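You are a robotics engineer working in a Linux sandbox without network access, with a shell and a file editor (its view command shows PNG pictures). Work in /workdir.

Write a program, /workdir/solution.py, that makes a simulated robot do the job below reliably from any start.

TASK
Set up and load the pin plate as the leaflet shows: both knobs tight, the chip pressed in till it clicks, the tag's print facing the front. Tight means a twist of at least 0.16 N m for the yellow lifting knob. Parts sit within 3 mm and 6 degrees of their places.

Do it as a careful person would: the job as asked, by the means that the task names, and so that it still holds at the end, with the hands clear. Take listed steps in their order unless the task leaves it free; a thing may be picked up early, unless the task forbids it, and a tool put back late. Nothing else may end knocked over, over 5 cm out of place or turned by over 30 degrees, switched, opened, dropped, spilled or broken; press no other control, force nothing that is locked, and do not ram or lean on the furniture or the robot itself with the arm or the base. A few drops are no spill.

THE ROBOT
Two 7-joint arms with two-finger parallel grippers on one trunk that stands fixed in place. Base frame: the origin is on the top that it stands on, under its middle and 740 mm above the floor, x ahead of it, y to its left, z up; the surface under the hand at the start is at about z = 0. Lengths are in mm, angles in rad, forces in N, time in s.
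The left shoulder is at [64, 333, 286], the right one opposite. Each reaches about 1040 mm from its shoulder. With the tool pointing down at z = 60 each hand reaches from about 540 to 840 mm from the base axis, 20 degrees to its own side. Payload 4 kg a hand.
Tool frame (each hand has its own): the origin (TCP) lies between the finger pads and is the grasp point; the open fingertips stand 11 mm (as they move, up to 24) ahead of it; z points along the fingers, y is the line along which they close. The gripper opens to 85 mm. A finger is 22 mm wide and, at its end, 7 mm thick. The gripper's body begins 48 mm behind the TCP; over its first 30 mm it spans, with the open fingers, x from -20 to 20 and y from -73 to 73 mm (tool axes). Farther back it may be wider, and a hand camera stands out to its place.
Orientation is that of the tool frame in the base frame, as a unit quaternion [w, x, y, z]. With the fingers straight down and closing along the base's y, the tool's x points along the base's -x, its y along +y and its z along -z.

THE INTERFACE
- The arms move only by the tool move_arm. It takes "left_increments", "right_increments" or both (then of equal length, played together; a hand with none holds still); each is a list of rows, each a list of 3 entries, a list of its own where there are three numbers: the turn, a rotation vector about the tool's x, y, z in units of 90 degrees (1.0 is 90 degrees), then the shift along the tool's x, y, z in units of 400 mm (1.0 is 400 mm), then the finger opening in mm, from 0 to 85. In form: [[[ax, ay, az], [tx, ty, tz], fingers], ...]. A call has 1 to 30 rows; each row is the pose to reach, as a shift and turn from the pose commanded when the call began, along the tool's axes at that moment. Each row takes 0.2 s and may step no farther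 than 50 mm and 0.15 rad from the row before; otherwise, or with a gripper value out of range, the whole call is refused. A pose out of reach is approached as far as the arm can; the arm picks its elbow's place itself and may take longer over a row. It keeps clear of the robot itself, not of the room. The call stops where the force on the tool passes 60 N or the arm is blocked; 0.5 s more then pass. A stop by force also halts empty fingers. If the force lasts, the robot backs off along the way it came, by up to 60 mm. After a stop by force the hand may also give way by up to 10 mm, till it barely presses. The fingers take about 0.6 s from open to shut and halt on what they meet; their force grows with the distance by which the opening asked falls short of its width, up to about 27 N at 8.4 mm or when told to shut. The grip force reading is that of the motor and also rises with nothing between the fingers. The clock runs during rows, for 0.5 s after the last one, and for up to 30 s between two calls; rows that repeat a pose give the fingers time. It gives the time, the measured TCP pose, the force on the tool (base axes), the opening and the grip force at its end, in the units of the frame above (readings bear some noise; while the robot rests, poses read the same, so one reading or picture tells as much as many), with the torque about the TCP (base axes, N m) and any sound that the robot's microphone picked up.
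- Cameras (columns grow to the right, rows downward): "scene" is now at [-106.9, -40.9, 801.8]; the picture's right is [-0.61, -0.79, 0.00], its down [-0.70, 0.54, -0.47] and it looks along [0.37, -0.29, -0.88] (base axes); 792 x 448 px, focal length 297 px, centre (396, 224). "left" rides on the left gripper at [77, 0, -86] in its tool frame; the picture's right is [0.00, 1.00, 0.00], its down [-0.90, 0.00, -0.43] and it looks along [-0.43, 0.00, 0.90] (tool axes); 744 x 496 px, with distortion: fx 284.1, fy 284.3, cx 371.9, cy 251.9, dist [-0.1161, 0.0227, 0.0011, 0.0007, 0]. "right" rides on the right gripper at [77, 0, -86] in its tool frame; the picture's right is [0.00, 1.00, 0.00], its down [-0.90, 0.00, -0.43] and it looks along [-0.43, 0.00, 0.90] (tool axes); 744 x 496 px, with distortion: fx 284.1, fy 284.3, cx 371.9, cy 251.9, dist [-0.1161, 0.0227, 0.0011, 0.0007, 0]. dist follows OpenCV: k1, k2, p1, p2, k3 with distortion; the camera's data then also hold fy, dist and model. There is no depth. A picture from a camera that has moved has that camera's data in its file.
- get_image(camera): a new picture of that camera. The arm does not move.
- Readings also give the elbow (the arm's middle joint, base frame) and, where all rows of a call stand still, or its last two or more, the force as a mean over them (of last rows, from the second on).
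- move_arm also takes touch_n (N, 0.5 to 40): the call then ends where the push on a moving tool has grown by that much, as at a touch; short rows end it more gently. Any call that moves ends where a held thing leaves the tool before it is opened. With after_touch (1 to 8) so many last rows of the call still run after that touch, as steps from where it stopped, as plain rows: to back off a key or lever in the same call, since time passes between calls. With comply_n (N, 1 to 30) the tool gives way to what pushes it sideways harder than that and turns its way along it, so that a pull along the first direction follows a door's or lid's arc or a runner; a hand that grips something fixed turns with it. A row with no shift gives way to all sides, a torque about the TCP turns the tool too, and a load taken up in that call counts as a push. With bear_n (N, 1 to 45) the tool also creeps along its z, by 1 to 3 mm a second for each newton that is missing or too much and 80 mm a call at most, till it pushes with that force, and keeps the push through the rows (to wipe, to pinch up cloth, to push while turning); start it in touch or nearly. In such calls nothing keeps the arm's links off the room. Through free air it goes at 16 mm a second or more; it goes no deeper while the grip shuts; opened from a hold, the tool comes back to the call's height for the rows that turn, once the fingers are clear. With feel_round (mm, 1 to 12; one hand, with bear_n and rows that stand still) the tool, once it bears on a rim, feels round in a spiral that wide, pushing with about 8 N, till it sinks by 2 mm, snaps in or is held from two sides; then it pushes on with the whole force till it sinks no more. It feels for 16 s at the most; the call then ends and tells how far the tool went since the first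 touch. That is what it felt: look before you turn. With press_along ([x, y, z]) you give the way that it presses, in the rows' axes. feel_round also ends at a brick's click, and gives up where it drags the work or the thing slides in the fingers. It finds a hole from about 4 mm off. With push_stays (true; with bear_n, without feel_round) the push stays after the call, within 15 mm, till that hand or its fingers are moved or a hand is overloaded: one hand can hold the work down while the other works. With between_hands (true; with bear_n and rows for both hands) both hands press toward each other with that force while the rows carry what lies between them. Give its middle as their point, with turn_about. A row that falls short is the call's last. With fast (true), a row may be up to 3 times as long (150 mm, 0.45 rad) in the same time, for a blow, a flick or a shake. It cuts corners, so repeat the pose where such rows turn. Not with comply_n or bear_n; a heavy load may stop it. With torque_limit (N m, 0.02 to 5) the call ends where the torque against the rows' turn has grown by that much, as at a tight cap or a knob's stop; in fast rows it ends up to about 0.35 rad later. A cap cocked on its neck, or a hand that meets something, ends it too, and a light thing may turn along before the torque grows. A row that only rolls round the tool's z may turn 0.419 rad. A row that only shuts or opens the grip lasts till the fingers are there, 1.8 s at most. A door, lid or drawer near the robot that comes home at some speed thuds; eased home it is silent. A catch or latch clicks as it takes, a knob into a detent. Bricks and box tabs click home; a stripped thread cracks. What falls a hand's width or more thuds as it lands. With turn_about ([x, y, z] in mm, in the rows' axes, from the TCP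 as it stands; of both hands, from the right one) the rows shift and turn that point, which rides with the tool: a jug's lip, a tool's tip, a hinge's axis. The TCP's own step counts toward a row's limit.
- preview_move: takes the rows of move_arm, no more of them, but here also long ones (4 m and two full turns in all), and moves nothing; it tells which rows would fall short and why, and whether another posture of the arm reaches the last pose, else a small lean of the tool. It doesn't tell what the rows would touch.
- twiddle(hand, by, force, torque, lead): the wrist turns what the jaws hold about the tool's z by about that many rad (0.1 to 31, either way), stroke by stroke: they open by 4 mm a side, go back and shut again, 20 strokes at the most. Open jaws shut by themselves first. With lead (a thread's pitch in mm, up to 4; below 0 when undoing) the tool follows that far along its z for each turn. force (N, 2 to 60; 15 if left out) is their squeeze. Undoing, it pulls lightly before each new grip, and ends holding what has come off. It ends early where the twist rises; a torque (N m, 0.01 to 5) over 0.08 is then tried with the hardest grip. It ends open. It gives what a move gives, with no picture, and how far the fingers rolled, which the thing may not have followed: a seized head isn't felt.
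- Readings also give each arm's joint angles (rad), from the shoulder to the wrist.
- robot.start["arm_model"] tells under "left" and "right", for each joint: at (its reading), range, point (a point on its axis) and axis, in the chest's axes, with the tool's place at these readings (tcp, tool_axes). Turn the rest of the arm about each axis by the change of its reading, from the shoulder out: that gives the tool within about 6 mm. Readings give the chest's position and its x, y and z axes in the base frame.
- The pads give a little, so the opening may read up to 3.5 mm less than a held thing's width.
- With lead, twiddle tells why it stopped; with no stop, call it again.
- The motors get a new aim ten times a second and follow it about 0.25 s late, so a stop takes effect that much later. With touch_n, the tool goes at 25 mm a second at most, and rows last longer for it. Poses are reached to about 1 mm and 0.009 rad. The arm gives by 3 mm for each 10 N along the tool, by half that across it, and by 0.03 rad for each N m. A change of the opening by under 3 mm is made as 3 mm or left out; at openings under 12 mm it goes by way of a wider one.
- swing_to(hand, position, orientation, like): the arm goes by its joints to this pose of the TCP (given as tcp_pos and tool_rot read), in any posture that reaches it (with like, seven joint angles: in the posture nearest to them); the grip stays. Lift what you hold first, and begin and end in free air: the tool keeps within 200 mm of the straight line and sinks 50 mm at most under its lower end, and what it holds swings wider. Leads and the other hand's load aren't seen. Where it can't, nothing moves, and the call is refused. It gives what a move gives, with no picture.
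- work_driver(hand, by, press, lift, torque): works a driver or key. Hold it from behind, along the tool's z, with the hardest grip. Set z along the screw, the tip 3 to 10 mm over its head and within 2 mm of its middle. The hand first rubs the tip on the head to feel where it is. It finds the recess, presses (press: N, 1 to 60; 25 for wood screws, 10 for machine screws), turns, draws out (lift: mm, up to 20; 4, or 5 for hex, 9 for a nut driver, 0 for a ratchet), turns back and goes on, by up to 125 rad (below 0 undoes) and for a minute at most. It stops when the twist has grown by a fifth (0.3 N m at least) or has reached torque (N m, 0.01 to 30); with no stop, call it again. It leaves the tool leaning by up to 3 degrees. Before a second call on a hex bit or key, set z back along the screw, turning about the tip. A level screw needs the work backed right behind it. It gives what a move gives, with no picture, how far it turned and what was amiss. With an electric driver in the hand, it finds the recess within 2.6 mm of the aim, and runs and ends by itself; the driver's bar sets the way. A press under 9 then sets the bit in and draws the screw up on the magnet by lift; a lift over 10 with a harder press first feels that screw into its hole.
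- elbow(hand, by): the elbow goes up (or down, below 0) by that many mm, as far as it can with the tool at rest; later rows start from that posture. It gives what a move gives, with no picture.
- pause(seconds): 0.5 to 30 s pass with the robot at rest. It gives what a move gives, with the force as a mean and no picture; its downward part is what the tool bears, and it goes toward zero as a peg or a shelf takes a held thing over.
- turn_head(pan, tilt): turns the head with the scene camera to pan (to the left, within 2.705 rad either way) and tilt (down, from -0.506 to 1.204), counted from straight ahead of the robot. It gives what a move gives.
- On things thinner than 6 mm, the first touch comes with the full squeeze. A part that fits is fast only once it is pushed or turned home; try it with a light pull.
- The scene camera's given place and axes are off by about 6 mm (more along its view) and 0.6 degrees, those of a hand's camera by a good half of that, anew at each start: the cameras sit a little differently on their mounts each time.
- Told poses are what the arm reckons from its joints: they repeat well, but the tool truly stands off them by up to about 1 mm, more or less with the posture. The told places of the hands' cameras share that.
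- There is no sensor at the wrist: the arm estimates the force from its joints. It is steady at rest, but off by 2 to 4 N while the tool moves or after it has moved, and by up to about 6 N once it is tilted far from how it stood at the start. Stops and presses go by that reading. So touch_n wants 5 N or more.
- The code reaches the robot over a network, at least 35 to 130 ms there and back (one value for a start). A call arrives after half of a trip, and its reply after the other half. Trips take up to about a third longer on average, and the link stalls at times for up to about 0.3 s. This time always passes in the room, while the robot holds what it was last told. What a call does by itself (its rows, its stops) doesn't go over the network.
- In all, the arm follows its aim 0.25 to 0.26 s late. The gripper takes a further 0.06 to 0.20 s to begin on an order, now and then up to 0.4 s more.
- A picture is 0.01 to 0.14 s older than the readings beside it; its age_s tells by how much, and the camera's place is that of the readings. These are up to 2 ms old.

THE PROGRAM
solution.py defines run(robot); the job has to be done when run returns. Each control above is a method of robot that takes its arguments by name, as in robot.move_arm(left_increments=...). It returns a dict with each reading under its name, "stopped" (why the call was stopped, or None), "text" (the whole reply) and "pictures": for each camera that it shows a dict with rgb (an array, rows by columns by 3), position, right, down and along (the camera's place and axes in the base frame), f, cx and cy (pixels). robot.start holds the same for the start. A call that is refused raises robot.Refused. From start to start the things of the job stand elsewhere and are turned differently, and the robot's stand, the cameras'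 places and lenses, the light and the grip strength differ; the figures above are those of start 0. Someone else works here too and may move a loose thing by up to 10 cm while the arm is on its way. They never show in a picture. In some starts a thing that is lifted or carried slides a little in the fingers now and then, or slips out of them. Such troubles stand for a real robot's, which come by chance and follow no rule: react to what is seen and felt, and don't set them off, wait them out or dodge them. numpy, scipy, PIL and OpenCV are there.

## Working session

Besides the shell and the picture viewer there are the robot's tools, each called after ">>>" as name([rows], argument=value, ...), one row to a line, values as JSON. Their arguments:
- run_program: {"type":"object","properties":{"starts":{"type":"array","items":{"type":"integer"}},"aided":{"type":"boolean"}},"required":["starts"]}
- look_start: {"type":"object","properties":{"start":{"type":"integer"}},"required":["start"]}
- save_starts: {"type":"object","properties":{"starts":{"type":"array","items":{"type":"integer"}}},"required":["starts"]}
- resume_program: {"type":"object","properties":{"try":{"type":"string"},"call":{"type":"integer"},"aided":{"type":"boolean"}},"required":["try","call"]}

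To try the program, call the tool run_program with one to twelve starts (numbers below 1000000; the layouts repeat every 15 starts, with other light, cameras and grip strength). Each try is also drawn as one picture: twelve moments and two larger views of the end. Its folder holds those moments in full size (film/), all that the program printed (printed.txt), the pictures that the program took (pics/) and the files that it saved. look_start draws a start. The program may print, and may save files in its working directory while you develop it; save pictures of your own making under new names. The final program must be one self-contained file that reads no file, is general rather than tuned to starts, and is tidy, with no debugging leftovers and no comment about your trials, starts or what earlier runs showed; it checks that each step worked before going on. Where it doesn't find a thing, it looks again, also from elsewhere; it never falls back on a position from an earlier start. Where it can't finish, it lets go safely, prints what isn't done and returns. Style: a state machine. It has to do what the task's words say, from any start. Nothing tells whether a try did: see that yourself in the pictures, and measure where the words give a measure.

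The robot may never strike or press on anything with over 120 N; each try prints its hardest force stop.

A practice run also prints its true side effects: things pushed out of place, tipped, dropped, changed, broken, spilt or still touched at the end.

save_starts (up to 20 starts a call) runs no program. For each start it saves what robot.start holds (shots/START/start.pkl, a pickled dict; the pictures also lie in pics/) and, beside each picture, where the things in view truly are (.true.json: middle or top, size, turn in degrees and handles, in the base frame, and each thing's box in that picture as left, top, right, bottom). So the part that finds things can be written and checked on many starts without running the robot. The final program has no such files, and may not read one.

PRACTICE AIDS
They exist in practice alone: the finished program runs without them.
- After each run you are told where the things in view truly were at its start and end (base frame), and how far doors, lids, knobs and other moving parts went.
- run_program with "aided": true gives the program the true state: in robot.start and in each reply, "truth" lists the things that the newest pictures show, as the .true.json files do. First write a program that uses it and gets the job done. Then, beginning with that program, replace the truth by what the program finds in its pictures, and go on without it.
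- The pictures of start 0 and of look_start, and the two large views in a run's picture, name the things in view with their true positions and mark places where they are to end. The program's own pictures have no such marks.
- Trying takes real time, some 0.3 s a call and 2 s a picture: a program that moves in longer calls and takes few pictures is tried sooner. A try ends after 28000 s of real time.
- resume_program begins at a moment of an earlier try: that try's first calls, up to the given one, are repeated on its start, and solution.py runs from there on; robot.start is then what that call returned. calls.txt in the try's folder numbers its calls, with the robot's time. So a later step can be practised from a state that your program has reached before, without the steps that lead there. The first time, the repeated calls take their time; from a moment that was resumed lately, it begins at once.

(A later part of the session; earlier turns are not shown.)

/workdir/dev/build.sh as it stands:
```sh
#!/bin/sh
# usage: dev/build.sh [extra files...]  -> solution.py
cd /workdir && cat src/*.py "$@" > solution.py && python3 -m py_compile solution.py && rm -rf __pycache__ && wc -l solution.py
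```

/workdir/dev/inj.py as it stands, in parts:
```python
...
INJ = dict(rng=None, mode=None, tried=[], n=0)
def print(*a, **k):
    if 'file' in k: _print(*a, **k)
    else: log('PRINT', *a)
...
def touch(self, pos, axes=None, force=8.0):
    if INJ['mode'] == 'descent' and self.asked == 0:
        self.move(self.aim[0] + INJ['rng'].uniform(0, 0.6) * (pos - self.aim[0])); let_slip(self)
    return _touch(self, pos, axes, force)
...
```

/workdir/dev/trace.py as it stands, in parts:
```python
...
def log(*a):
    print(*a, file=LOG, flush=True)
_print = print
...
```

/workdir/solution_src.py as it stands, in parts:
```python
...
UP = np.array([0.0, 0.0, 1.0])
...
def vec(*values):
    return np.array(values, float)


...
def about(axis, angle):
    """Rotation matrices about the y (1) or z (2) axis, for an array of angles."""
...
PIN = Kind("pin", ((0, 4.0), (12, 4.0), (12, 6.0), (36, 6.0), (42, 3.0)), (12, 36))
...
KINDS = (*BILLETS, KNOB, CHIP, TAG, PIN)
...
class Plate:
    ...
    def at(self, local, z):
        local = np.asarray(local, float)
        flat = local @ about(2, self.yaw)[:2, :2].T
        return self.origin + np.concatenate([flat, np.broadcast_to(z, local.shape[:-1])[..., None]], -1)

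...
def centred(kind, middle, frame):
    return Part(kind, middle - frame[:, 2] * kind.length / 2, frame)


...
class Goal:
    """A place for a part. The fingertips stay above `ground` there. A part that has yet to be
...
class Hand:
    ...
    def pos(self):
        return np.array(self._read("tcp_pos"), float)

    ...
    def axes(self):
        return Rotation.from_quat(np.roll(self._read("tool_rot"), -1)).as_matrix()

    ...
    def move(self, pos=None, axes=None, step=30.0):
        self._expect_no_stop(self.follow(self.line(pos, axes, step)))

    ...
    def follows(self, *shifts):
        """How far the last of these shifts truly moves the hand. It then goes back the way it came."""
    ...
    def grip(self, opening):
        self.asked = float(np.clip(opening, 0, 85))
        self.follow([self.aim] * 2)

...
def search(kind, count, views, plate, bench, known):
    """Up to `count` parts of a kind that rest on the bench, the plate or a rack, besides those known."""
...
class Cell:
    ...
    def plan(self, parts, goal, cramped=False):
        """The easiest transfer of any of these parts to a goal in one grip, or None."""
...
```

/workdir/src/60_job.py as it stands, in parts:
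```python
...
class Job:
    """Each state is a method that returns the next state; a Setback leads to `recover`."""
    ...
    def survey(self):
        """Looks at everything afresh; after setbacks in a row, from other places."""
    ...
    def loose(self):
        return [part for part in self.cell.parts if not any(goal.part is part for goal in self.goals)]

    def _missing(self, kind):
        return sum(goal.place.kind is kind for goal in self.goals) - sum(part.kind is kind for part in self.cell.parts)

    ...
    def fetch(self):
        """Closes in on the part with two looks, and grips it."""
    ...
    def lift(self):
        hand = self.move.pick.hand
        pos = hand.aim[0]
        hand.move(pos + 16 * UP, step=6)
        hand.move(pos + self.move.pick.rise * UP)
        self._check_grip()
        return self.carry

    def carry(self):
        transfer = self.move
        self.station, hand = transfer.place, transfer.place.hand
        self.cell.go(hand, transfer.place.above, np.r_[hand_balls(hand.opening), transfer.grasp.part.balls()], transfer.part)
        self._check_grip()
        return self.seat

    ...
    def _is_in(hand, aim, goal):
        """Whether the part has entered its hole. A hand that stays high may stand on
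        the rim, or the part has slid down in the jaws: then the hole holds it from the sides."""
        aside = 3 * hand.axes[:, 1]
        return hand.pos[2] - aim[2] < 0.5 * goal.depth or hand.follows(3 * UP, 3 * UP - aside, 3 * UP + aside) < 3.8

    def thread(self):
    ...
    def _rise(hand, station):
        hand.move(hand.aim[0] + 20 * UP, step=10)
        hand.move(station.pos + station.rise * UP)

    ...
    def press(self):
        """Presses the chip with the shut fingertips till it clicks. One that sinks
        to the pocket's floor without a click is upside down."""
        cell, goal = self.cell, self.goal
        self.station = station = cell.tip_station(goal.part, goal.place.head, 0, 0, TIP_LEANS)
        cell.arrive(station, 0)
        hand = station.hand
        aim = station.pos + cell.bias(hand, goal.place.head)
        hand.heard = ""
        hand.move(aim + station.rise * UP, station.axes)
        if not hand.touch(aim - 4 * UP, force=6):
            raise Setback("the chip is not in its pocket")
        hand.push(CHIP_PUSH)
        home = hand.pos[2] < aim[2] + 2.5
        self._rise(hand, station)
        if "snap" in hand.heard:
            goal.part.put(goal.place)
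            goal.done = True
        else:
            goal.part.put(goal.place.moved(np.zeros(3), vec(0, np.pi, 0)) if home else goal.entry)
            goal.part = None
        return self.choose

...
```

View /workdir/pics/v.png

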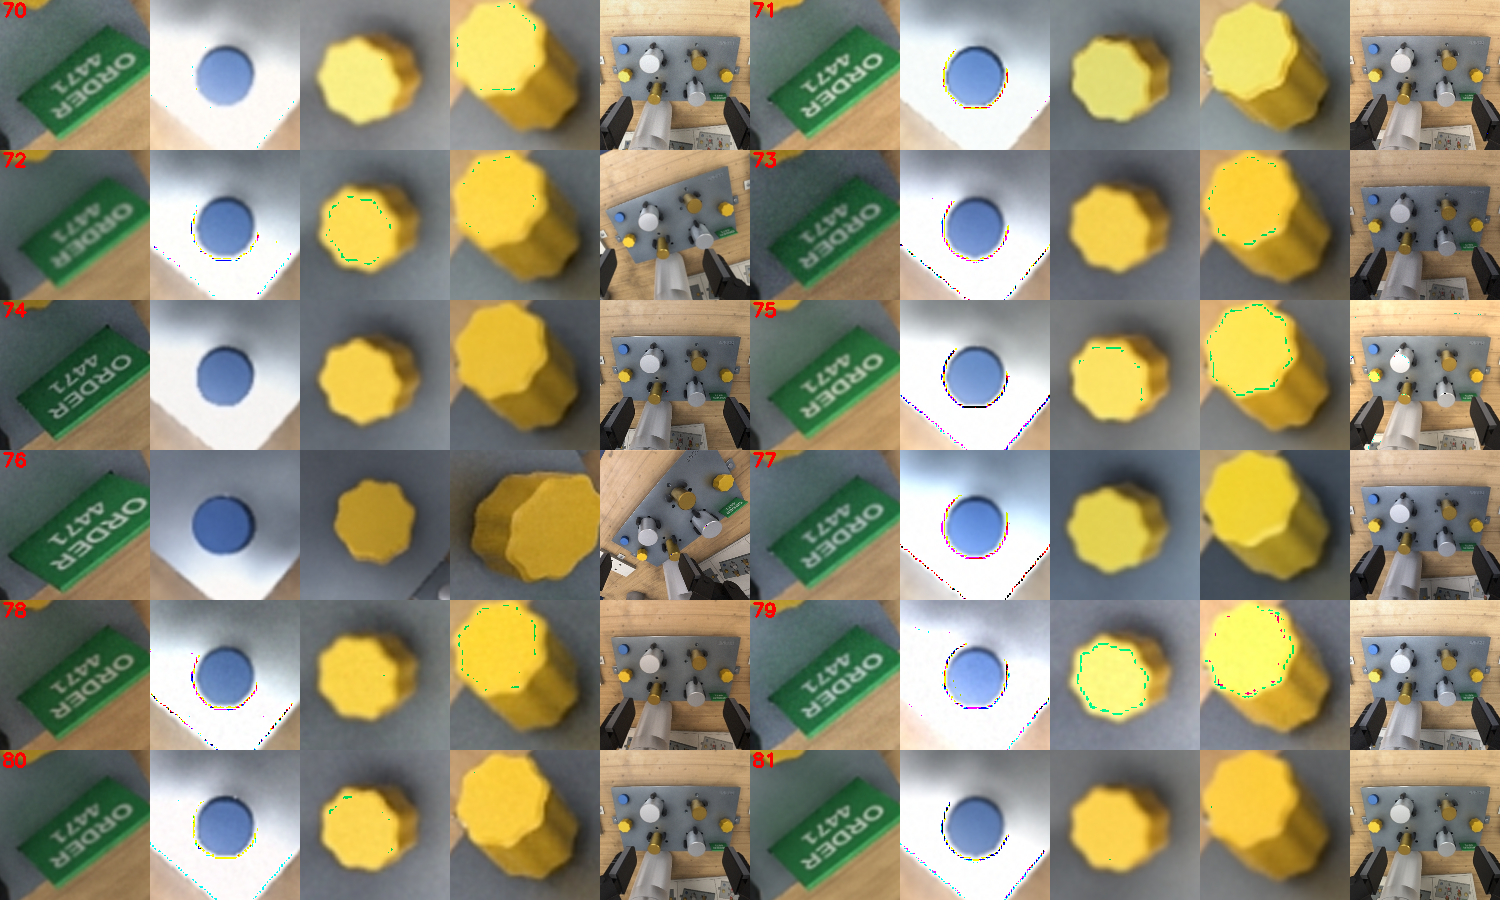

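```bash
cd /workdir; cat > dev/tw.py <<'E'
import re,sys,glob
for d in sorted(glob.glob('/workdir/runs/%s_start*'%sys.argv[1])):
    L=open(d+'/log.txt').read()
    for blk in L.split('\nTIGHTEN\n')[1:]:
        blk=re.split(r'\n[A-Z]',blk)[0]
        R=re.findall(r'move_ (\w) (\d+) .*?pos \[([^\]]*)\].* T \[([^\]]*)\] op ([\d.]+) gf ([\d.]+)',blk)
        print(d[-7:],R[0][0],len(R),' '.join('%.2f/%.0f/%.0f'%(float(r[3].split()[2]),float(r[4]),float(r[5])) for r in R[-13:-1]))
E
python3 dev/tw.py 026
```

```text
start70 l 87 0.02/30/39 -0.05/30/39 -0.20/30/21 -0.13/30/19 -0.16/42/0 -0.15/42/0 -0.17/30/38 0.03/30/39 0.27/30/39 0.20/30/39 -0.16/41/0 -0.16/41/0
start70 r 86 0.13/30/39 0.08/30/39 -0.03/30/39 -0.05/30/21 0.27/30/17 0.06/41/0 -0.02/41/0 0.00/30/39 0.47/30/39 0.47/30/38 0.09/42/0 -0.17/42/0
start71 l 86 -0.13/30/44 -0.02/30/45 0.00/30/45 0.00/30/20 0.66/30/24 0.18/41/0 0.31/41/0 0.27/30/45 0.74/30/45 0.97/30/44 0.16/42/0 0.03/42/0
start71 r 85 0.19/41/0 0.03/29/45 0.09/29/45 0.03/29/45 0.01/29/20 0.57/30/23 0.15/41/0 0.10/41/0 0.14/30/45 0.73/30/45 0.11/42/0 -0.04/42/0
start72 l 86 -0.03/30/28 -0.02/30/28 -0.02/30/27 -0.02/30/17 0.09/30/16 0.01/42/0 -0.12/42/0 -0.04/30/28 0.34/30/28 0.43/30/28 0.01/41/0 -0.03/41/0
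start72 r 86 0.04/30/28 0.19/30/27 0.17/30/28 0.16/30/17 0.36/30/16 0.07/42/0 0.06/42/0 0.08/30/27 0.51/30/28 0.76/30/28 0.07/41/0 -0.07/41/0
start73 l 96 0.16/30/25 0.30/30/25 0.31/30/25 0.27/30/24 0.23/30/24 -0.14/41/0 -0.19/41/0 -0.20/30/25 0.25/30/25 0.23/30/25 -0.19/41/0 -0.32/41/0
start73 r 96 0.41/30/25 0.26/30/25 0.26/30/25 0.27/30/25 0.36/30/17 0.15/41/0 0.14/41/0 0.21/30/25 0.61/30/25 0.63/30/25 0.05/41/0 0.05/41/0
start74 l 88 -0.04/41/0 -0.03/30/33 0.02/30/33 -0.06/30/33 -0.09/30/21 0.37/30/18 0.07/41/0 0.10/41/0 0.04/30/33 0.62/30/33 0.02/41/0 -0.06/41/0
start74 r 86 -0.14/30/32 -0.09/30/33 -0.08/30/33 -0.11/30/20 0.22/30/17 -0.18/41/0 -0.09/41/0 -0.21/30/33 0.20/30/32 0.23/30/33 -0.13/42/0 -0.26/42/0
start75 l 85 0.01/42/0 0.00/30/32 0.04/30/32 0.00/30/32 -0.01/30/20 0.24/30/19 0.02/42/0 0.05/42/0 -0.09/30/32 0.43/30/32 -0.03/42/0 -0.05/42/0
start75 r 96 0.29/30/32 0.23/30/32 0.28/30/32 0.14/30/20 0.09/30/18 0.01/41/0 -0.06/41/0 -0.09/30/32 0.27/30/32 0.44/30/31 0.10/42/0 0.03/42/0
start76 r 86 -0.03/30/26 -0.05/30/26 -0.03/30/26 0.00/30/26 0.42/30/26 0.02/41/0 0.10/41/0 0.10/30/26 0.53/30/26 0.51/30/26 0.12/41/0 0.17/41/0
start76 l 86 0.05/30/26 0.07/30/26 0.10/30/26 0.10/30/27 0.26/30/19 -0.09/41/0 0.01/41/0 -0.05/30/26 0.34/30/26 0.39/30/26 -0.05/41/0 -0.06/41/0
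start77 l 87 0.13/30/28 0.00/30/28 0.00/30/17 0.06/30/16 0.12/41/0 0.07/41/0 0.13/30/28 0.43/30/28 0.53/30/28 0.47/30/27 0.02/41/0 -0.03/41/0
start77 r 85 -0.04/41/0 -0.12/30/28 -0.07/30/27 0.00/30/28 -0.03/30/17 0.10/30/18 -0.13/42/0 0.00/42/0 0.00/30/28 0.52/30/28 0.04/42/0 -0.02/42/0
start78 l 88 -0.09/30/25 -0.08/30/25 0.10/30/24 -0.22/41/0 -0.25/41/0 -0.26/30/25 0.17/30/26 -0.03/30/25 0.08/30/24 0.13/30/25 -0.27/41/0 -0.20/41/0
start78 r 87 -0.01/30/25 -0.03/30/25 -0.03/30/25 0.22/30/25 0.02/42/0 0.02/42/0 -0.02/30/25 0.26/30/25 0.39/29/24 0.48/29/24 0.03/41/0 -0.05/41/0
start79 l 85 0.15/42/0 0.16/30/28 0.16/30/28 0.20/30/28 0.19/30/17 0.38/30/14 0.09/41/0 0.20/41/0 0.25/30/28 0.90/30/28 0.18/42/0 0.07/42/0
start79 r 86 -0.06/29/28 -0.03/29/28 0.01/29/28 -0.05/29/17 0.22/30/15 -0.10/41/0 0.02/41/0 0.05/30/28 0.48/30/28 0.52/30/27 -0.02/41/0 -0.13/41/0
start80 l 86 0.11/30/22 0.07/30/23 0.11/30/23 0.10/30/23 0.53/30/22 0.18/41/0 0.16/41/0 0.12/30/23 0.48/30/23 0.49/30/23 0.14/41/0 -0.02/41/0
start80 r 87 0.07/30/22 0.06/30/23 0.12/30/22 0.12/30/22 0.31/30/23 0.04/41/0 0.05/41/0 0.11/30/23 0.53/30/23 0.44/30/23 0.02/41/0 -0.01/41/0
start81 l 86 -0.12/30/38 -0.12/30/38 -0.09/30/39 -0.09/30/20 0.14/29/18 -0.11/42/0 -0.19/42/0 -0.12/29/39 0.33/29/39 0.65/29/39 0.00/41/0 0.05/41/0
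start81 r 94 0.04/41/0 0.08/30/39 -0.03/30/39 0.01/30/39 -0.01/30/21 0.40/30/20 0.02/41/0 -0.14/41/0 0.08/30/39 0.64/30/39 0.16/42/0 0.13/42/0
```

```bash
cd /workdir; grep -B22 "PRINT press: the chip" runs/026_start72/log.txt | cut -c1-260; echo; grep -B14 "PRINT seat: the brass" runs/026_start71/log.txt | cut -c1-260; echo; grep -B22 "PRINT release: the pin" runs/026_start80/log.txt | cut -c1-240
```

```text
    442 t784 move_ l 1  pos [ 265.2 -261.    47.7] F [-0.8  2.8  9.7] T [-0.04  0.1   0.09] op 23.7 gf 28.0 q   
    443 t785 move_ l 1  pos [ 265.2 -261.    47.7] F [-1.4  4.3 12.8] T [-0.03  0.1   0.08] op 23.7 gf 27.7 q   
    444 t786 move_ l 1  pos [ 265.2 -261.    47.6] F [-1.   4.  15.5] T [0.   0.04 0.08] op 23.7 gf 27.9 q   
    445 t786 move_ l 1  pos [ 265.2 -260.9   47.6] F [-0.7  2.3 17.3] T [-0.02  0.03  0.08] op 23.7 gf 27.8 q   
    446 t787 move_ l 1  pos [ 265.1 -260.9   47.6] F [-0.2  1.8 19.8] T [0.06 0.   0.09] op 23.7 gf 27.8 q   
    447 t788 move_ l 1  pos [ 265.1 -260.9   47.6] F [-1.3  2.1 22.5] T [ 0.07 -0.01  0.09] op 23.7 gf 27.7 q   
    448 t789 move_ l 1  pos [ 265.1 -260.8   47.5] F [-0.9  2.7 25.1] T [ 0.02 -0.03  0.06] op 23.7 gf 28.3 q   
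    449 t790 move_ l 1  pos [ 265.2 -261.2   47.7] F [0.  1.1 1. ] T [-0.22  0.01  0.12] op 23.7 gf 27.5 q   
RELEASE
    450 t791 move_ l 2  pos [ 265.2 -261.2   47.6] F [-0.2  1.3  0. ] T [-0.2   0.03  0.09] op 36.4 gf 0.1 q   
    451 t792 move_ l 3  pos [ 265.2 -260.8   68. ] F [-0.3 -0.3 -2.4] T [-0.01 -0.08 -0.24] op 36.4 gf 0.0 q   
    452 t793 move_ l 2  pos [ 266.  -260.8  120.9] F [ 0.   0.1 -0.6] T [-0.01  0.02 -0.02] op 36.4 gf 0.0 q   
    453 t793 picture 78 left truth []
  sighting chip [ 267.43 -261.79   22.38] score 0.55 [-0.    0.1  -0.11] []
CHOOSE
PRESS
    454 t795 move_ l 2  pos [ 266.  -261.1  120.8] F [0.2 0.4 0.2] T [-0.05  0.03  0.01] op 0.0 gf 23.1 q   
    455 t796 swing l   pos [ 267.3 -262.1  106. ] F [-0.2  1.2  1.8] T [-0.19 -0.02  0.09] op 0.0 gf 22.2 q [ 1.23  0.93 -0.01  1.04  0.01  1.17  2.16]  
    456 t796 picture 79 left truth []
  bias [-0.06  0.69 -0.25] at [ 267.43 -261.79   32.38]
    457 t797 move_ l 1  pos [ 267.4 -261.9  106. ] F [-0.2  1.2  1.8] T [-0.18 -0.03  0.09] op 0.0 gf 22.9 q   
    458 t800 move_ l 14 {'touch_n': 6} pos [ 267.6 -261.8   56.5] F [-0.2  1.1  6.7] T [-0.12  0.01 -0.02] op 0.0 gf 17.6 q [ 1.22  0.99 -0.02  1.09  0.02  1.06  2.16]  
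PRINT press: the chip is not in its pocket

  bias [ 0.07 -0.54  0.35] at [ 154.1  -338.73   49.5 ]
    750 t1388 move_ l 1  pos [ 156.7 -337.8  146.5] F [-0.3  0.1 -4.3] T [ 0.09 -0.07  0.39] op 32.0 gf 45.1 q   
    751 t1392 move_ l 20 {'touch_n': 8.0} pos [ 156.2 -338.8   94.1] F [ 0.5  1.3 -1.1] T [-0.21  0.08  0.4 ] op 32.0 gf 44.8 q [ 1.24  1.09 -0.02  0.8  -0.38  1.29 -1.4 ] stopped in row 17 (left hand): the force on the tool changed by as much as was asked; th
    752 t1393 move_ l 2  pos [ 156.2 -338.4   97.4] F [ 0.7  1.1 -4.5] T [-0.18  0.28  0.32] op 32.0 gf 45.0 q   
    753 t1394 move_ l 2  pos [ 155.8 -336.1   97.4] F [ 0.8  0.3 -4.5] T [-0.17  0.07  0.19] op 32.0 gf 45.0 q   
    754 t1395 move_ l 3  pos [ 156.5 -341.    96.4] F [-1.2  3.6 -3.2] T [-0.05  0.2   0.53] op 32.0 gf 45.3 q   
    755 t1396 move_ l 2  pos [ 156.1 -339.    97.5] F [-0.7  0.6 -4.8] T [-0.04 -0.06  0.44] op 32.0 gf 45.4 q   
    756 t1397 move_ l 2  pos [ 156.2 -339.2   94.3] F [-0.3  0.9 -3.7] T [-0.12 -0.03  0.54] op 32.0 gf 45.1 q   
    757 t1414 move_ l 2 {'bear_n': 12, 'feel_round': 4} pos [ 155.7 -337.7   93.9] F [ 1.2 -0.6  4.7] T [-0.04 -0.05  0.26] op 31.6 gf 45.4 q [ 1.24  1.07 -0.03  0.84 -0.39  1.25 -1.42]  the left tool went since the first touch: [-0.6, 1.5, -0.1]
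    758 t1415 move_ l 2  pos [ 155.6 -336.2   93.9] F [ 1.9 -1.9  0.6] T [-0.06 -0.12  0.4 ] op 31.6 gf 44.5 q   
    759 t1416 move_ l 2  pos [ 155.  -334.5   94. ] F [ 2.4 -3.3  0. ] T [-0.11 -0.27  0.32] op 31.6 gf 44.2 q   
    760 t1418 move_ l 4  pos [ 155.7 -338.9   94.2] F [0.5 3.3 1.3] T [-0.1  -0.06  0.21] op 31.6 gf 44.8 q   
    761 t1419 move_ l 2  pos [ 155.6 -336.7   94.1] F [ 1.3 -1.   0. ] T [-0.27 -0.3   0.15] op 31.6 gf 44.9 q   
    762 t1420 move_ l 2  pos [ 155.6 -336.6   94.1] F [ 1.7 -0.5  3.6] T [-0.26 -0.28  0.14] op 31.6 gf 44.9 q   
PRINT seat: the brass billet does not go in

    138 t239 picture 30 right truth []
  sighted [ 214.7  -666.72   24.63] moved [ 0.24 -0.07  0.  ] score 0.56 []
    139 t240 move_ r 1  pos [ 218.7 -665.3   77. ] F [ 2.  -1.8 -0.1] T [ 0.17  0.21 -0.05] op 23.6 gf 0.1 q   
    140 t243 move_ r 9 {'touch_n': 10} pos [ 219.6 -665.6   44.9] F [ 0.1 -1.5  1.6] T [ 0.14 -0.18  0.18] op 23.6 gf 0.1 q [-0.41  0.83  0.48  1.91  0.22  0.78 -2.26]  
    141 t244 move_ r 2  pos [ 219.7 -665.6   44.9] F [ 0.4 -2.   1.8] T [ 0.13 -0.17  0.14] op 12.0 gf 23.1 q   
LIFT
    142 t245 move_ r 3  pos [ 219.1 -665.2   61.3] F [ 0.2 -1.2 -2.4] T [-0.04  0.1  -0.03] op 12.0 gf 22.9 q   
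    143 t246 move_ r 3  pos [ 219.3 -665.2  124.6] F [ 0.2 -1.5 -2. ] T [ 0.1   0.09 -0.03] op 12.0 gf 22.7 q   
CARRY
    144 t248 swing r   pos [ 226.8 -534.9  128.5] F [ 0.3 -2.2 -2. ] T [ 0.28  0.09 -0.1 ] op 12.0 gf 22.5 q [-0.22  0.52  0.57  2.06  0.01  1.02 -2.56]  
    145 t249 swing r   pos [ 187.4 -441.3  124.7] F [ 1.3  0.3 -2.4] T [-0.03  0.4   0.34] op 12.0 gf 23.1 q [-0.07  0.51  0.56  2.22 -0.05  1.04 -2.71]  
SEAT
    146 t249 picture 31 right truth []
  bias [0.26 0.03 0.1 ] at [ 183.06 -440.84   28.63]
    147 t250 move_ r 1  pos [ 187.8 -441.8  124.6] F [ 1.4  0.3 -2.3] T [-0.01  0.31  0.3 ] op 12.0 gf 22.6 q   
    148 t255 move_ r 21 {'touch_n': 8.0} pos [ 188.4 -442.9   48.7] F [ 2.   0.  -0.2] T [-0.08  0.37  0.31] op 12.0 gf 23.0 q [-0.13  0.72  0.49  2.25 -0.17  0.81 -2.64] stopped in row 21 (right hand): the force on the tool changed by as m
RELEASE
    149 t256 move_ r 2  pos [ 187.7 -442.    48.7] F [ 1.3  0.  -0.9] T [0.03 0.35 0.06] op 24.0 gf 0.1 q   
    150 t258 move_ r 3  pos [ 188.  -441.6   68.6] F [ 0.5 -0.6 -2.6] T [ 0.05  0.23 -0.02] op 24.0 gf 0.1 q   
    151 t258 move_ r 2  pos [ 187.2 -442.3  124.7] F [ 1.  -1.9 -2.4] T [ 0.12  0.43 -0.04] op 23.6 gf 0.0 q   
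    152 t258 picture 32 right truth []
  sighting pin [ 183.06 -440.84   28.63] score 0.20 [-0.12  0.36  0.  ] []
PRINT release: the pin did not stay where it was put
```

```bash
cd /workdir; cat > dev/slide.py <<'E'
import re,sys,glob
import numpy as np
for d in sorted(sum([glob.glob('/workdir/runs/%s_start*'%r) for r in sys.argv[1:]],[])):
    L=open(d+'/log.txt').read();out=[]
    for blk in L.split('\nFETCH ')[1:]:
        h=blk.split('\n')[0]
        m=re.match(r'([a-z ]+) \[([^\]]*)\]->\[([^\]]*)\].*pick\(l(-?\d+).*place\(l(-?\d+)',h)
        if not m or '\nSEAT' not in blk or m[4]!=m[5]: continue
        z=lambda s:float(s.split()[2])
        pick=re.findall(r'pos \[([^\]]*)\]',blk.split('\nLIFT')[0])[-1]
        t=re.search(r"touch_n': 8.0} pos \[([^\]]*)\]",blk.split('\nSEAT')[1])
        if not t: continue
        e=z(t[1])-z(pick)-(z(m[3])-z(m[2]))-{'knob':8,'chip':6}.get(m[1],0)
        if abs(e)>2.5: out.append('%s %.0f'%(m[1][:4],e))
    print(d[-11:],out)
E
python3 dev/slide.py 020 026; grep -A28 "PRINT seat: the brass" runs/026_start71/log.txt | cut -c1-200
```

```text
020_start45 ['pin 9', 'pin 9', 'tag 13', 'chip -6']
020_start46 ['pin 10', 'tag 13', 'knob -8']
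020_start47 ['pin 10', 'pin 11']
020_start48 ['pin 11', 'pin 31', 'pin 10']
020_start49 ['pin 10', 'pin 10', 'tag 12']
020_start50 ['pin 9', 'pin 12', 'pin 10', 'tag 12']
020_start51 ['pin 10', 'pin 10', 'pin 10', 'pin 9', 'pin 10', 'pin 11', 'pin 11', 'pin 12', 'pin 10', 'knob -8']
020_start52 ['pin 4', 'pin 10']
020_start54 ['pin 10', 'pin 9']
020_start55 ['pin 10', 'pin 8', 'tag 13']
020_start57 ['pin 10', 'pin 6', 'pin 8', 'chip -6']
020_start58 ['pin 10', 'pin 10']
026_start70 ['pin 10', 'pin 11']
026_start71 ['pin 28', 'pin 11', 'bras 16']
026_start72 ['pin 11', 'pin 10', 'tag 13', 'chip -5']
026_start73 ['pin 10', 'pin 10']
026_start74 ['pin 11', 'tag 12']
026_start75 ['pin 12', 'tag 13']
026_start76 ['pin 9', 'pin 11', 'pin 12', 'knob -8']
026_start77 ['pin 10', 'pin 10']
026_start78 ['pin 11', 'pin 12', 'pin 10', 'pin 12']
026_start79 ['pin 9', 'pin 9', 'pin 9', 'tag 12', 'knob -8']
026_start80 ['pin 11', 'pin 11', 'pin 10']
026_start81 ['tag 15', 'knob -8']
PRINT seat: the brass billet does not go in
RECOVER
    763 t1421 move_ l 2  pos [ 155.6 -336.6   94.1] F [ 1.7 -0.5  3.6] T [-0.26 -0.29  0.14] op 31.6 gf 44.6 q   
    764 t1422 move_ l 6  pos [ 154.9 -336.6  144.5] F [-0.3  0.2 -4.9] T [-0.14 -0.12  0.13] op 31.6 gf 44.9 q   
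CARRY
    765 t1423 swing l   pos [ 156.8 -338.2  146.1] F [ 0.1  0.5 -4.4] T [-0.17  0.08  0.28] op 31.6 gf 45.0 q [ 1.24  1.05 -0.02  0.73 -0.37  1.4  -1.45]  
SEAT
    766 t1423 picture 150 left truth []
  bias [-0.21 -0.09 -0.3 ] at [ 154.1  -338.73   49.5 ]
    767 t1424 move_ l 1  pos [ 156.5 -338.3  146.5] F [ 0.2  0.5 -4.4] T [-0.14  0.07  0.24] op 31.6 gf 44.8 q   
    768 t1428 move_ l 20 {'touch_n': 8.0} pos [ 156.1 -338.6   94.1] F [-0.8  0.7 -1.7] T [-0.2  -0.06  0.45] op 31.6 gf 44.9 q [ 1.24  1.09 -0.03  0.8  -0.38  1.29 -1.41] stopped in row 16 (left hand
    769 t1429 move_ l 2  pos [ 155.7 -338.1   97.5] F [-0.7  0.8 -5.2] T [-0.26  0.03  0.11] op 31.6 gf 45.3 q   
    770 t1430 move_ l 2  pos [ 155.2 -336.    96.8] F [ 0.6  0.1 -5.5] T [-0.13 -0.09  0.13] op 31.6 gf 45.0 q   
    771 t1432 move_ l 3  pos [ 156.1 -341.2   97.3] F [-1.3  2.7 -4.5] T [0.05 0.27 0.27] op 31.6 gf 44.5 q   
    772 t1434 move_ l 2  pos [ 156.3 -338.9   97.5] F [-0.4 -1.2 -3.9] T [ 0.02 -0.1   0.13] op 31.6 gf 45.2 q   
    773 t1434 move_ l 2  pos [ 155.8 -338.8   94.2] F [-0.7 -0.9 -2. ] T [ 0.05 -0.25  0.36] op 31.6 gf 45.7 q   
    774 t1452 move_ l 2 {'bear_n': 12, 'feel_round': 4} pos [ 156.  -336.1   93.9] F [ 1.6 -0.2  4.8] T [-0.1  -0.3   0.23] op 31.6 gf 44.9 q [ 1.24  1.07 -0.04  0.84 -0.38  1.26 -1.41]  the left tool
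    775 t1453 move_ l 2  pos [ 155.8 -335.    93.9] F [ 2.8 -1.   1.5] T [-0.1  -0.24  0.17] op 31.6 gf 45.2 q   
    776 t1454 move_ l 2  pos [ 155.4 -333.8   94. ] F [ 2.8 -4.5  0.5] T [-0.2  -0.27  0.15] op 31.6 gf 44.9 q   
    777 t1455 move_ l 4  pos [ 155.5 -336.8   93.9] F [1.1 1.9 0.9] T [-0.11 -0.06  0.31] op 31.6 gf 44.9 q   
    778 t1456 move_ l 2  pos [ 155.5 -335.8   94.1] F [ 2.2 -1.6 -0.1] T [-0.17 -0.21  0.33] op 31.6 gf 44.4 q   
    779 t1457 move_ l 2  pos [ 155.5 -335.6   94.1] F [ 2.3 -1.4  2.3] T [-0.14 -0.19  0.33] op 31.6 gf 44.6 q   
RELEASE
    780 t1459 move_ l 2  pos [ 155.4 -335.6   94.2] F [-0.5 -0.3 -0.5] T [-0.01 -0.05  0.27] op 44.0 gf 0.1 q   
    781 t1460 move_ l 3  pos [ 153.7 -334.9  110.1] F [-1.9  0.2 -0.4] T [-0.18 -0.21  0.15] op 44.0 gf 0.0 q   
    782 t1461 move_ l 2  pos [ 154.4 -337.3  143.6] F [-0.1  0.6 -1.1] T [-0.33  0.05  0.09] op 44.0 gf 0.0 q   
    783 t1461 picture 151 left truth []
  sighting brass billet [ 154.1  -338.73   49.5 ] score 0.52 [-0.58  1.55  0.  ] []
CHOOSE
```

```bash
cd /workdir; python3 - <<'E'
p='src/60_job.py';s=open(p).read()
s=s.replace("if not hand.touch(aim - 4 * UP, force=6):","if not hand.touch(aim - 10 * UP, force=6):")
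s=s.replace("""        aside = 3 * hand.axes[:, 1]
        return hand.pos[2] - aim[2] < 0.5 * goal.depth or hand.follows(3 * UP, 3 * UP - aside, 3 * UP + aside) < 3.8
""","""        aside = 3 * hand.axes[:, 1]
        return hand.pos[2] - aim[2] < goal.depth - 6 or hand.follows(3 * UP, 3 * UP - aside, 3 * UP + aside) < 3.8
""")
open(p,'w').write(s)
E
cat > dev/y2.py <<'E'

# development only: lays parts into awkward places and lets the job rescue them
RATES = dict.fromkeys(KINDS, 0)
MOST_SETBACKS = 10
def spots(rng, c):
    while True:
        kind = rng.choice(WHAT)
        where = rng.choice(WHERE)
        local = {'gap': vec(rng.uniform(-30, 80), rng.choice([-1, 1]) * rng.uniform(170, 218)),
                 'side': vec(rng.choice([-1, 1]) * rng.uniform(101, 112), rng.uniform(-160, 160)),
                 'edge': vec(rng.uniform(85, 110), rng.uniform(-160, 160))}[where]
        yaw = rng.uniform(0, 2 * np.pi) if where != 'side' else np.pi / 2 + rng.normal(0, 0.15)
        yield kind, c.plate.at(local, 0), yaw
WHAT, WHERE, ROUNDS = [PIN], ['gap', 'gap', 'side'], 3
def run(robot):
    INJ['rng'] = rng = np.random.default_rng(int(np.asarray(robot.start['pictures']['scene']['rgb'], np.int64).sum()))
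    J = Job(robot); c = J.cell; J.survey(); res = []
    S = spots(rng, c)
    for n in range(ROUNDS):
        for kind, xy, yaw in itertools.islice(S, 30):
            goal = Goal(0, centred(kind, xy + (32 + kind.radius) * UP, about(2, yaw) @ about(1, np.pi / 2)), 32)
            c.holds = {}
            t = c.plan([p for p in J.loose() if p.kind is kind and p.upright][:3], goal)
            if t and t.cost < 6: break
        else: break
        J.move = t
        try:
            J.fetch(); J.lift(); J.carry(); h = t.place.hand
            h.move(t.place.pos); h.grip(t.grasp.width + 1.5 * 2); h.grip(t.opening); J._rise(h, t.place); J.held = False
        except Setback as e: log('PRINT setup failed', e)
        c.parts.remove(t.part)
        log('DROP', n, kind.name, 'at', xy, 'local', c.plate.local(xy), 'yaw %.0f' % np.degrees(yaw))
        J.focus, J.station, J.fruitless, J.setbacks, J.drags = xy, None, 1, 0, 0
        state = J.recover
        while state:
            if state == J.choose and not J._missing(kind) and all(p.upright and not p.leaning for p in J.loose() if p.kind is kind): break
            try: state = state()
            except Setback as e:
                print(state.__name__, e); J.setbacks += 1; J.fruitless += 1; state = J.recover if J.setbacks < 4 else None
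        res.append((kind.name, bool(state), J.setbacks, J.drags))
        if not state: break
    _print(res)
E
dev/build.sh dev/trace.py dev/inj.py dev/y2.py
```

```text
2246 solution.py
```

>>> run_program(starts=[45,46,48,49,51,53], aided=true)

```text
start 45: the program ran to its end; ended at 1221 s after 482 calls; force stops 0; side effects: none; picture: runs/027_start45/film.png
truly, at the start (base frame, mm): nest pin middle [286.0, -668.0, 25.0], turned 90.0 degrees; nest pin middle [286.0, -632.0, 25.0], turned 90.0 degrees; nest pin middle [250.0, -668.0, 25.0], turned 90.0 degrees; nest pin middle [286.0, -148.0, 25.0], turned 90.0 degrees; nest pin middle [286.0, -112.0, 25.0], turned 90.0 degrees; nest pin middle [250.0, -148.0, 25.0], turned 90.0 degrees; nest pin middle [250.0, -632.0, 25.0], turned 90.0 degrees; nest pin middle [214.0, -668.0, 25.0], turned 90.0 degrees; nest pin middle [214.0, -632.0, 25.0], turned 90.0 degrees; nest pin middle [250.0, -112.0, 25.0], turned 90.0 degrees; nest pin middle [214.0, -148.0, 25.0], turned 90.0 degrees; nest pin middle [214.0, -112.0, 25.0], turned 90.0 degrees; brass billet middle [343.0, -739.0, 30.0], turned 109.0 degrees; aluminium billet middle [286.0, 40.0, 30.0], turned -28.0 degrees; aluminium billet middle [-38.0, -703.0, 30.0], turned 36.0 degrees; brass billet middle [344.0, -316.0, 30.0], turned 36.0 degrees
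truly, at the end (base frame, mm): nest pin middle [166.0, -358.0, 29.0], turned 32.0 degrees; nest pin middle [286.0, -148.0, 25.0], turned 90.0 degrees; nest pin middle [286.0, -112.0, 25.0], turned 90.0 degrees; nest pin middle [250.0, -148.0, 25.0], turned 90.0 degrees; nest pin middle [166.0, -318.0, 29.0], turned -24.0 degrees; nest pin middle [131.0, -338.0, 29.0], turned 84.0 degrees; nest pin middle [250.0, -112.0, 25.0], turned 90.0 degrees; nest pin middle [214.0, -148.0, 25.0], turned 90.0 degrees; nest pin middle [214.0, -112.0, 25.0], turned 90.0 degrees; aluminium billet middle [286.0, 40.0, 30.0], turned -28.0 degrees; aluminium billet middle [-38.0, -703.0, 30.0], turned 36.0 degrees; brass billet middle [344.0, -316.0, 30.0], turned 36.0 degrees; yellow lifting knob middle [50.0, -654.0, 15.0], turned -2.0 degrees; yellow lifting knob middle [29.0, -158.0, 15.0], turned 107.0 degrees; blue data chip middle [106.0, -133.0, 10.0], turned -167.0 degrees; leaflet middle [-144.0, -371.0, 133.0], turned 96.0 degrees
[('pin', True, 0, 1), ('pin', True, 0, 1), ('pin', True, 2, 0)]

start 46: the program ran to its end; ended at 921 s after 430 calls; force stops 0; side effects: none; picture: runs/027_start46/film.png
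truly, at the start (base frame, mm): nest pin middle [286.0, -718.0, 25.0], turned 90.0 degrees; nest pin middle [286.0, -682.0, 25.0], turned 90.0 degrees; nest pin middle [250.0, -718.0, 25.0], turned 90.0 degrees; nest pin middle [286.0, -198.0, 25.0], turned 90.0 degrees; nest pin middle [286.0, -162.0, 25.0], turned 90.0 degrees; nest pin middle [250.0, -198.0, 25.0], turned 90.0 degrees; nest pin middle [250.0, -682.0, 25.0], turned 90.0 degrees; nest pin middle [214.0, -718.0, 25.0], turned 90.0 degrees; nest pin middle [214.0, -682.0, 25.0], turned 90.0 degrees; brass billet middle [196.0, -832.0, 30.0], turned 118.0 degrees; aluminium billet middle [357.0, -253.0, 30.0], turned -47.0 degrees; aluminium billet middle [1.0, -846.0, 30.0], turned -70.0 degrees; brass billet middle [44.0, -413.0, 30.0], turned 44.0 degrees; green order tag middle [170.0, -700.0, 27.0], turned 90.0 degrees; yellow lifting knob middle [89.0, -729.0, 15.0], turned 75.0 degrees; yellow lifting knob middle [39.0, -234.0, 15.0], turned 69.0 degrees
truly, at the end (base frame, mm): nest pin middle [166.0, -369.0, 29.0], turned 60.0 degrees; nest pin middle [131.0, -388.0, 29.0], turned 45.0 degrees; nest pin middle [140.0, -467.0, 29.0], turned 29.0 degrees; nest pin middle [232.0, -413.0, 29.0], turned 60.0 degrees; nest pin middle [139.0, -517.0, 29.0], turned 44.0 degrees; nest pin middle [274.0, -388.0, 29.0], turned 135.0 degrees; nest pin middle [165.0, -408.0, 29.0], turned 16.0 degrees; nest pin middle [274.0, -608.0, 6.0], turned -92.0 degrees; nest pin middle [232.0, -363.0, 29.0], turned -77.0 degrees; nest pin middle [183.0, -492.0, 29.0], turned 119.0 degrees; nest pin middle [257.0, -472.0, 29.0], turned 165.0 degrees; nest pin middle [223.0, -492.0, 29.0], turned 119.0 degrees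; brass billet middle [196.0, -832.0, 30.0], turned 118.0 degrees; aluminium billet middle [357.0, -253.0, 30.0], turned -47.0 degrees; aluminium billet middle [1.0, -846.0, 30.0], turned -70.0 degrees; brass billet middle [44.0, -413.0, 30.0], turned 44.0 degrees
[('pin', False, 4, 0)]

start 48: the program ran to its end; ended at 912 s after 379 calls; force stops 0; side effects: none; picture: runs/027_start48/film.png
truly, at the start (base frame, mm): nest pin middle [286.0, -668.0, 25.0], turned 90.0 degrees; nest pin middle [286.0, -632.0, 25.0], turned 90.0 degrees; nest pin middle [250.0, -668.0, 25.0], turned 90.0 degrees; nest pin middle [286.0, -148.0, 25.0], turned 90.0 degrees; nest pin middle [286.0, -112.0, 25.0], turned 90.0 degrees; nest pin middle [250.0, -148.0, 25.0], turned 90.0 degrees; nest pin middle [250.0, -632.0, 25.0], turned 90.0 degrees; nest pin middle [214.0, -668.0, 25.0], turned 90.0 degrees; nest pin middle [214.0, -632.0, 25.0], turned 90.0 degrees; nest pin middle [250.0, -112.0, 25.0], turned 90.0 degrees; nest pin middle [214.0, -148.0, 25.0], turned 90.0 degrees; nest pin middle [214.0, -112.0, 25.0], turned 90.0 degrees; brass billet middle [4.0, -665.0, 30.0], turned -39.0 degrees; aluminium billet middle [251.0, 5.0, 30.0], turned 170.0 degrees; aluminium billet middle [142.0, -773.0, 30.0], turned 99.0 degrees; brass billet middle [76.0, -226.0, 30.0], turned -35.0 degrees
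truly, at the end (base frame, mm): nest pin middle [165.0, -358.0, 29.0], turned -60.0 degrees; nest pin middle [286.0, -148.0, 25.0], turned 90.0 degrees; nest pin middle [286.0, -112.0, 25.0], turned 90.0 degrees; nest pin middle [250.0, -148.0, 25.0], turned 90.0 degrees; nest pin middle [165.0, -318.0, 29.0], turned -139.0 degrees; nest pin middle [131.0, -338.0, 29.0], turned 87.0 degrees; nest pin middle [250.0, -112.0, 25.0], turned 90.0 degrees; nest pin middle [214.0, -148.0, 25.0], turned 90.0 degrees; nest pin middle [214.0, -112.0, 25.0], turned 90.0 degrees; brass billet middle [4.0, -665.0, 30.0], turned -39.0 degrees; aluminium billet middle [251.0, 5.0, 30.0], turned 170.0 degrees; aluminium billet middle [142.0, -773.0, 30.0], turned 99.0 degrees; brass billet middle [76.0, -226.0, 30.0], turned -35.0 degrees; green order tag middle [170.0, -650.0, 27.0], turned 90.0 degrees; yellow lifting knob middle [36.0, -604.0, 15.0], turned 124.0 degrees; yellow lifting knob middle [11.0, -200.0, 15.0], turned 88.0 degrees
[('pin', True, 1, 0), ('pin', True, 0, 0), ('pin', True, 1, 0)]

start 49: the program ran to its end; ended at 992 s after 388 calls; force stops 0; side effects: none; picture: runs/027_start49/film.png
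truly, at the start (base frame, mm): nest pin middle [286.0, -668.0, 25.0], turned 90.0 degrees; nest pin middle [286.0, -632.0, 25.0], turned 90.0 degrees; nest pin middle [250.0, -668.0, 25.0], turned 90.0 degrees; nest pin middle [286.0, -148.0, 25.0], turned 90.0 degrees; nest pin middle [286.0, -112.0, 25.0], turned 90.0 degrees; nest pin middle [250.0, -148.0, 25.0], turned 90.0 degrees; nest pin middle [250.0, -632.0, 25.0], turned 90.0 degrees; nest pin middle [214.0, -668.0, 25.0], turned 90.0 degrees; nest pin middle [214.0, -632.0, 25.0], turned 90.0 degrees; nest pin middle [250.0, -112.0, 25.0], turned 90.0 degrees; nest pin middle [214.0, -148.0, 25.0], turned 90.0 degrees; nest pin middle [214.0, -112.0, 25.0], turned 90.0 degrees; brass billet middle [279.0, -774.0, 30.0], turned 66.0 degrees; aluminium billet middle [357.0, -246.0, 30.0], turned -49.0 degrees; aluminium billet middle [363.0, -687.0, 30.0], turned -43.0 degrees; brass billet middle [332.0, -57.0, 30.0], turned -56.0 degrees
truly, at the end (base frame, mm): nest pin middle [286.0, -632.0, 25.0], turned 90.0 degrees; nest pin middle [165.0, -358.0, 29.0], turned -180.0 degrees; nest pin middle [286.0, -148.0, 25.0], turned 90.0 degrees; nest pin middle [286.0, -112.0, 25.0], turned 90.0 degrees; nest pin middle [250.0, -148.0, 25.0], turned 90.0 degrees; nest pin middle [250.0, -632.0, 25.0], turned 90.0 degrees; nest pin middle [165.0, -318.0, 29.0], turned 141.0 degrees; nest pin middle [131.0, -338.0, 29.0], turned -10.0 degrees; nest pin middle [250.0, -112.0, 25.0], turned 90.0 degrees; nest pin middle [214.0, -148.0, 25.0], turned 90.0 degrees; nest pin middle [214.0, -112.0, 25.0], turned 90.0 degrees; brass billet middle [279.0, -774.0, 30.0], turned 66.0 degrees; aluminium billet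 middle [357.0, -246.0, 30.0], turned -49.0 degrees; aluminium billet middle [363.0, -687.0, 30.0], turned -43.0 degrees; brass billet middle [332.0, -57.0, 30.0], turned -56.0 degrees; green order tag middle [170.0, -650.0, 27.0], turned 90.0 degrees
[('pin', True, 0, 0), ('pin', True, 1, 0), ('pin', True, 1, 0)]

start 51: the program ran to its end; ended at 1134 s after 523 calls; force stops 0; side effects: none; picture: runs/027_start51/film.png
truly, at the start (base frame, mm): nest pin middle [286.0, -668.0, 25.0], turned 90.0 degrees; nest pin middle [286.0, -632.0, 25.0], turned 90.0 degrees; nest pin middle [250.0, -668.0, 25.0], turned 90.0 degrees; nest pin middle [286.0, -148.0, 25.0], turned 90.0 degrees; nest pin middle [286.0, -112.0, 25.0], turned 90.0 degrees; nest pin middle [250.0, -148.0, 25.0], turned 90.0 degrees; nest pin middle [250.0, -632.0, 25.0], turned 90.0 degrees; nest pin middle [214.0, -668.0, 25.0], turned 90.0 degrees; nest pin middle [214.0, -632.0, 25.0], turned 90.0 degrees; nest pin middle [250.0, -112.0, 25.0], turned 90.0 degrees; nest pin middle [214.0, -148.0, 25.0], turned 90.0 degrees; nest pin middle [214.0, -112.0, 25.0], turned 90.0 degrees; brass billet middle [334.0, -534.0, 30.0], turned 38.0 degrees; aluminium billet middle [48.0, -204.0, 30.0], turned 142.0 degrees; aluminium billet middle [108.0, -724.0, 30.0], turned -1.0 degrees; brass billet middle [318.0, -292.0, 30.0], turned -83.0 degrees
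truly, at the end (base frame, mm): nest pin middle [183.0, -442.0, 29.0], turned 46.0 degrees; nest pin middle [140.0, -467.0, 29.0], turned 119.0 degrees; nest pin middle [139.0, -417.0, 29.0], turned -150.0 degrees; nest pin middle [223.0, -442.0, 29.0], turned 105.0 degrees; nest pin middle [257.0, -422.0, 29.0], turned 121.0 degrees; nest pin middle [232.0, -363.0, 29.0], turned 105.0 degrees; nest pin middle [233.0, -563.0, 6.0], turned 117.0 degrees; nest pin middle [165.0, -318.0, 29.0], turned -108.0 degrees; nest pin middle [131.0, -338.0, 29.0], turned 36.0 degrees; nest pin middle [275.0, -338.0, 29.0], turned 120.0 degrees; nest pin middle [232.0, -313.0, 29.0], turned 75.0 degrees; nest pin middle [166.0, -358.0, 29.0], turned 165.0 degrees; brass billet middle [334.0, -534.0, 30.0], turned 38.0 degrees; aluminium billet middle [48.0, -204.0, 30.0], turned 142.0 degrees; aluminium billet middle [108.0, -724.0, 30.0], turned -1.0 degrees; brass billet middle [318.0, -292.0, 30.0], turned -83.0 degrees
[('pin', True, 0, 0), ('pin', True, 0, 0), ('pin', False, 4, 0)]

start 53: the program ran to its end; ended at 1131 s after 506 calls; force stops 0; side effects: none; picture: runs/027_start53/film.png
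truly, at the start (base frame, mm): nest pin middle [286.0, -768.0, 25.0], turned 90.0 degrees; nest pin middle [286.0, -732.0, 25.0], turned 90.0 degrees; nest pin middle [250.0, -768.0, 25.0], turned 90.0 degrees; nest pin middle [286.0, -248.0, 25.0], turned 90.0 degrees; nest pin middle [286.0, -212.0, 25.0], turned 90.0 degrees; nest pin middle [250.0, -248.0, 25.0], turned 90.0 degrees; nest pin middle [250.0, -732.0, 25.0], turned 90.0 degrees; nest pin middle [214.0, -768.0, 25.0], turned 90.0 degrees; nest pin middle [214.0, -732.0, 25.0], turned 90.0 degrees; nest pin middle [250.0, -212.0, 25.0], turned 90.0 degrees; nest pin middle [214.0, -248.0, 25.0], turned 90.0 degrees; nest pin middle [214.0, -212.0, 25.0], turned 90.0 degrees; brass billet middle [175.0, -835.0, 30.0], turned -33.0 degrees; aluminium billet middle [152.0, -130.0, 30.0], turned -4.0 degrees; aluminium billet middle [113.0, -692.0, 30.0], turned 136.0 degrees; brass billet middle [53.0, -424.0, 30.0], turned -47.0 degrees
truly, at the end (base frame, mm): nest pin middle [142.0, -309.0, 6.0], turned -160.0 degrees; nest pin middle [166.0, -458.0, 29.0], turned 165.0 degrees; nest pin middle [139.0, -517.0, 29.0], turned 90.0 degrees; nest pin middle [231.0, -463.0, 29.0], turned 15.0 degrees; nest pin middle [275.0, -438.0, 29.0], turned 46.0 degrees; nest pin middle [139.0, -567.0, 29.0], turned 17.0 degrees; nest pin middle [131.0, -438.0, 29.0], turned -102.0 degrees; nest pin middle [232.0, -413.0, 29.0], turned 76.0 degrees; nest pin middle [166.0, -418.0, 29.0], turned 137.0 degrees; nest pin middle [183.0, -542.0, 29.0], turned -15.0 degrees; nest pin middle [258.0, -522.0, 29.0], turned 75.0 degrees; nest pin middle [223.0, -542.0, 29.0], turned 0.0 degrees; brass billet middle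 [175.0, -835.0, 30.0], turned -33.0 degrees; aluminium billet middle [152.0, -130.0, 30.0], turned -4.0 degrees; aluminium billet middle [113.0, -692.0, 30.0], turned 136.0 degrees; brass billet middle [53.0, -424.0, 30.0], turned -47.0 degrees
[('pin', True, 0, 0), ('pin', True, 0, 0), ('pin', False, 4, 0)]
```

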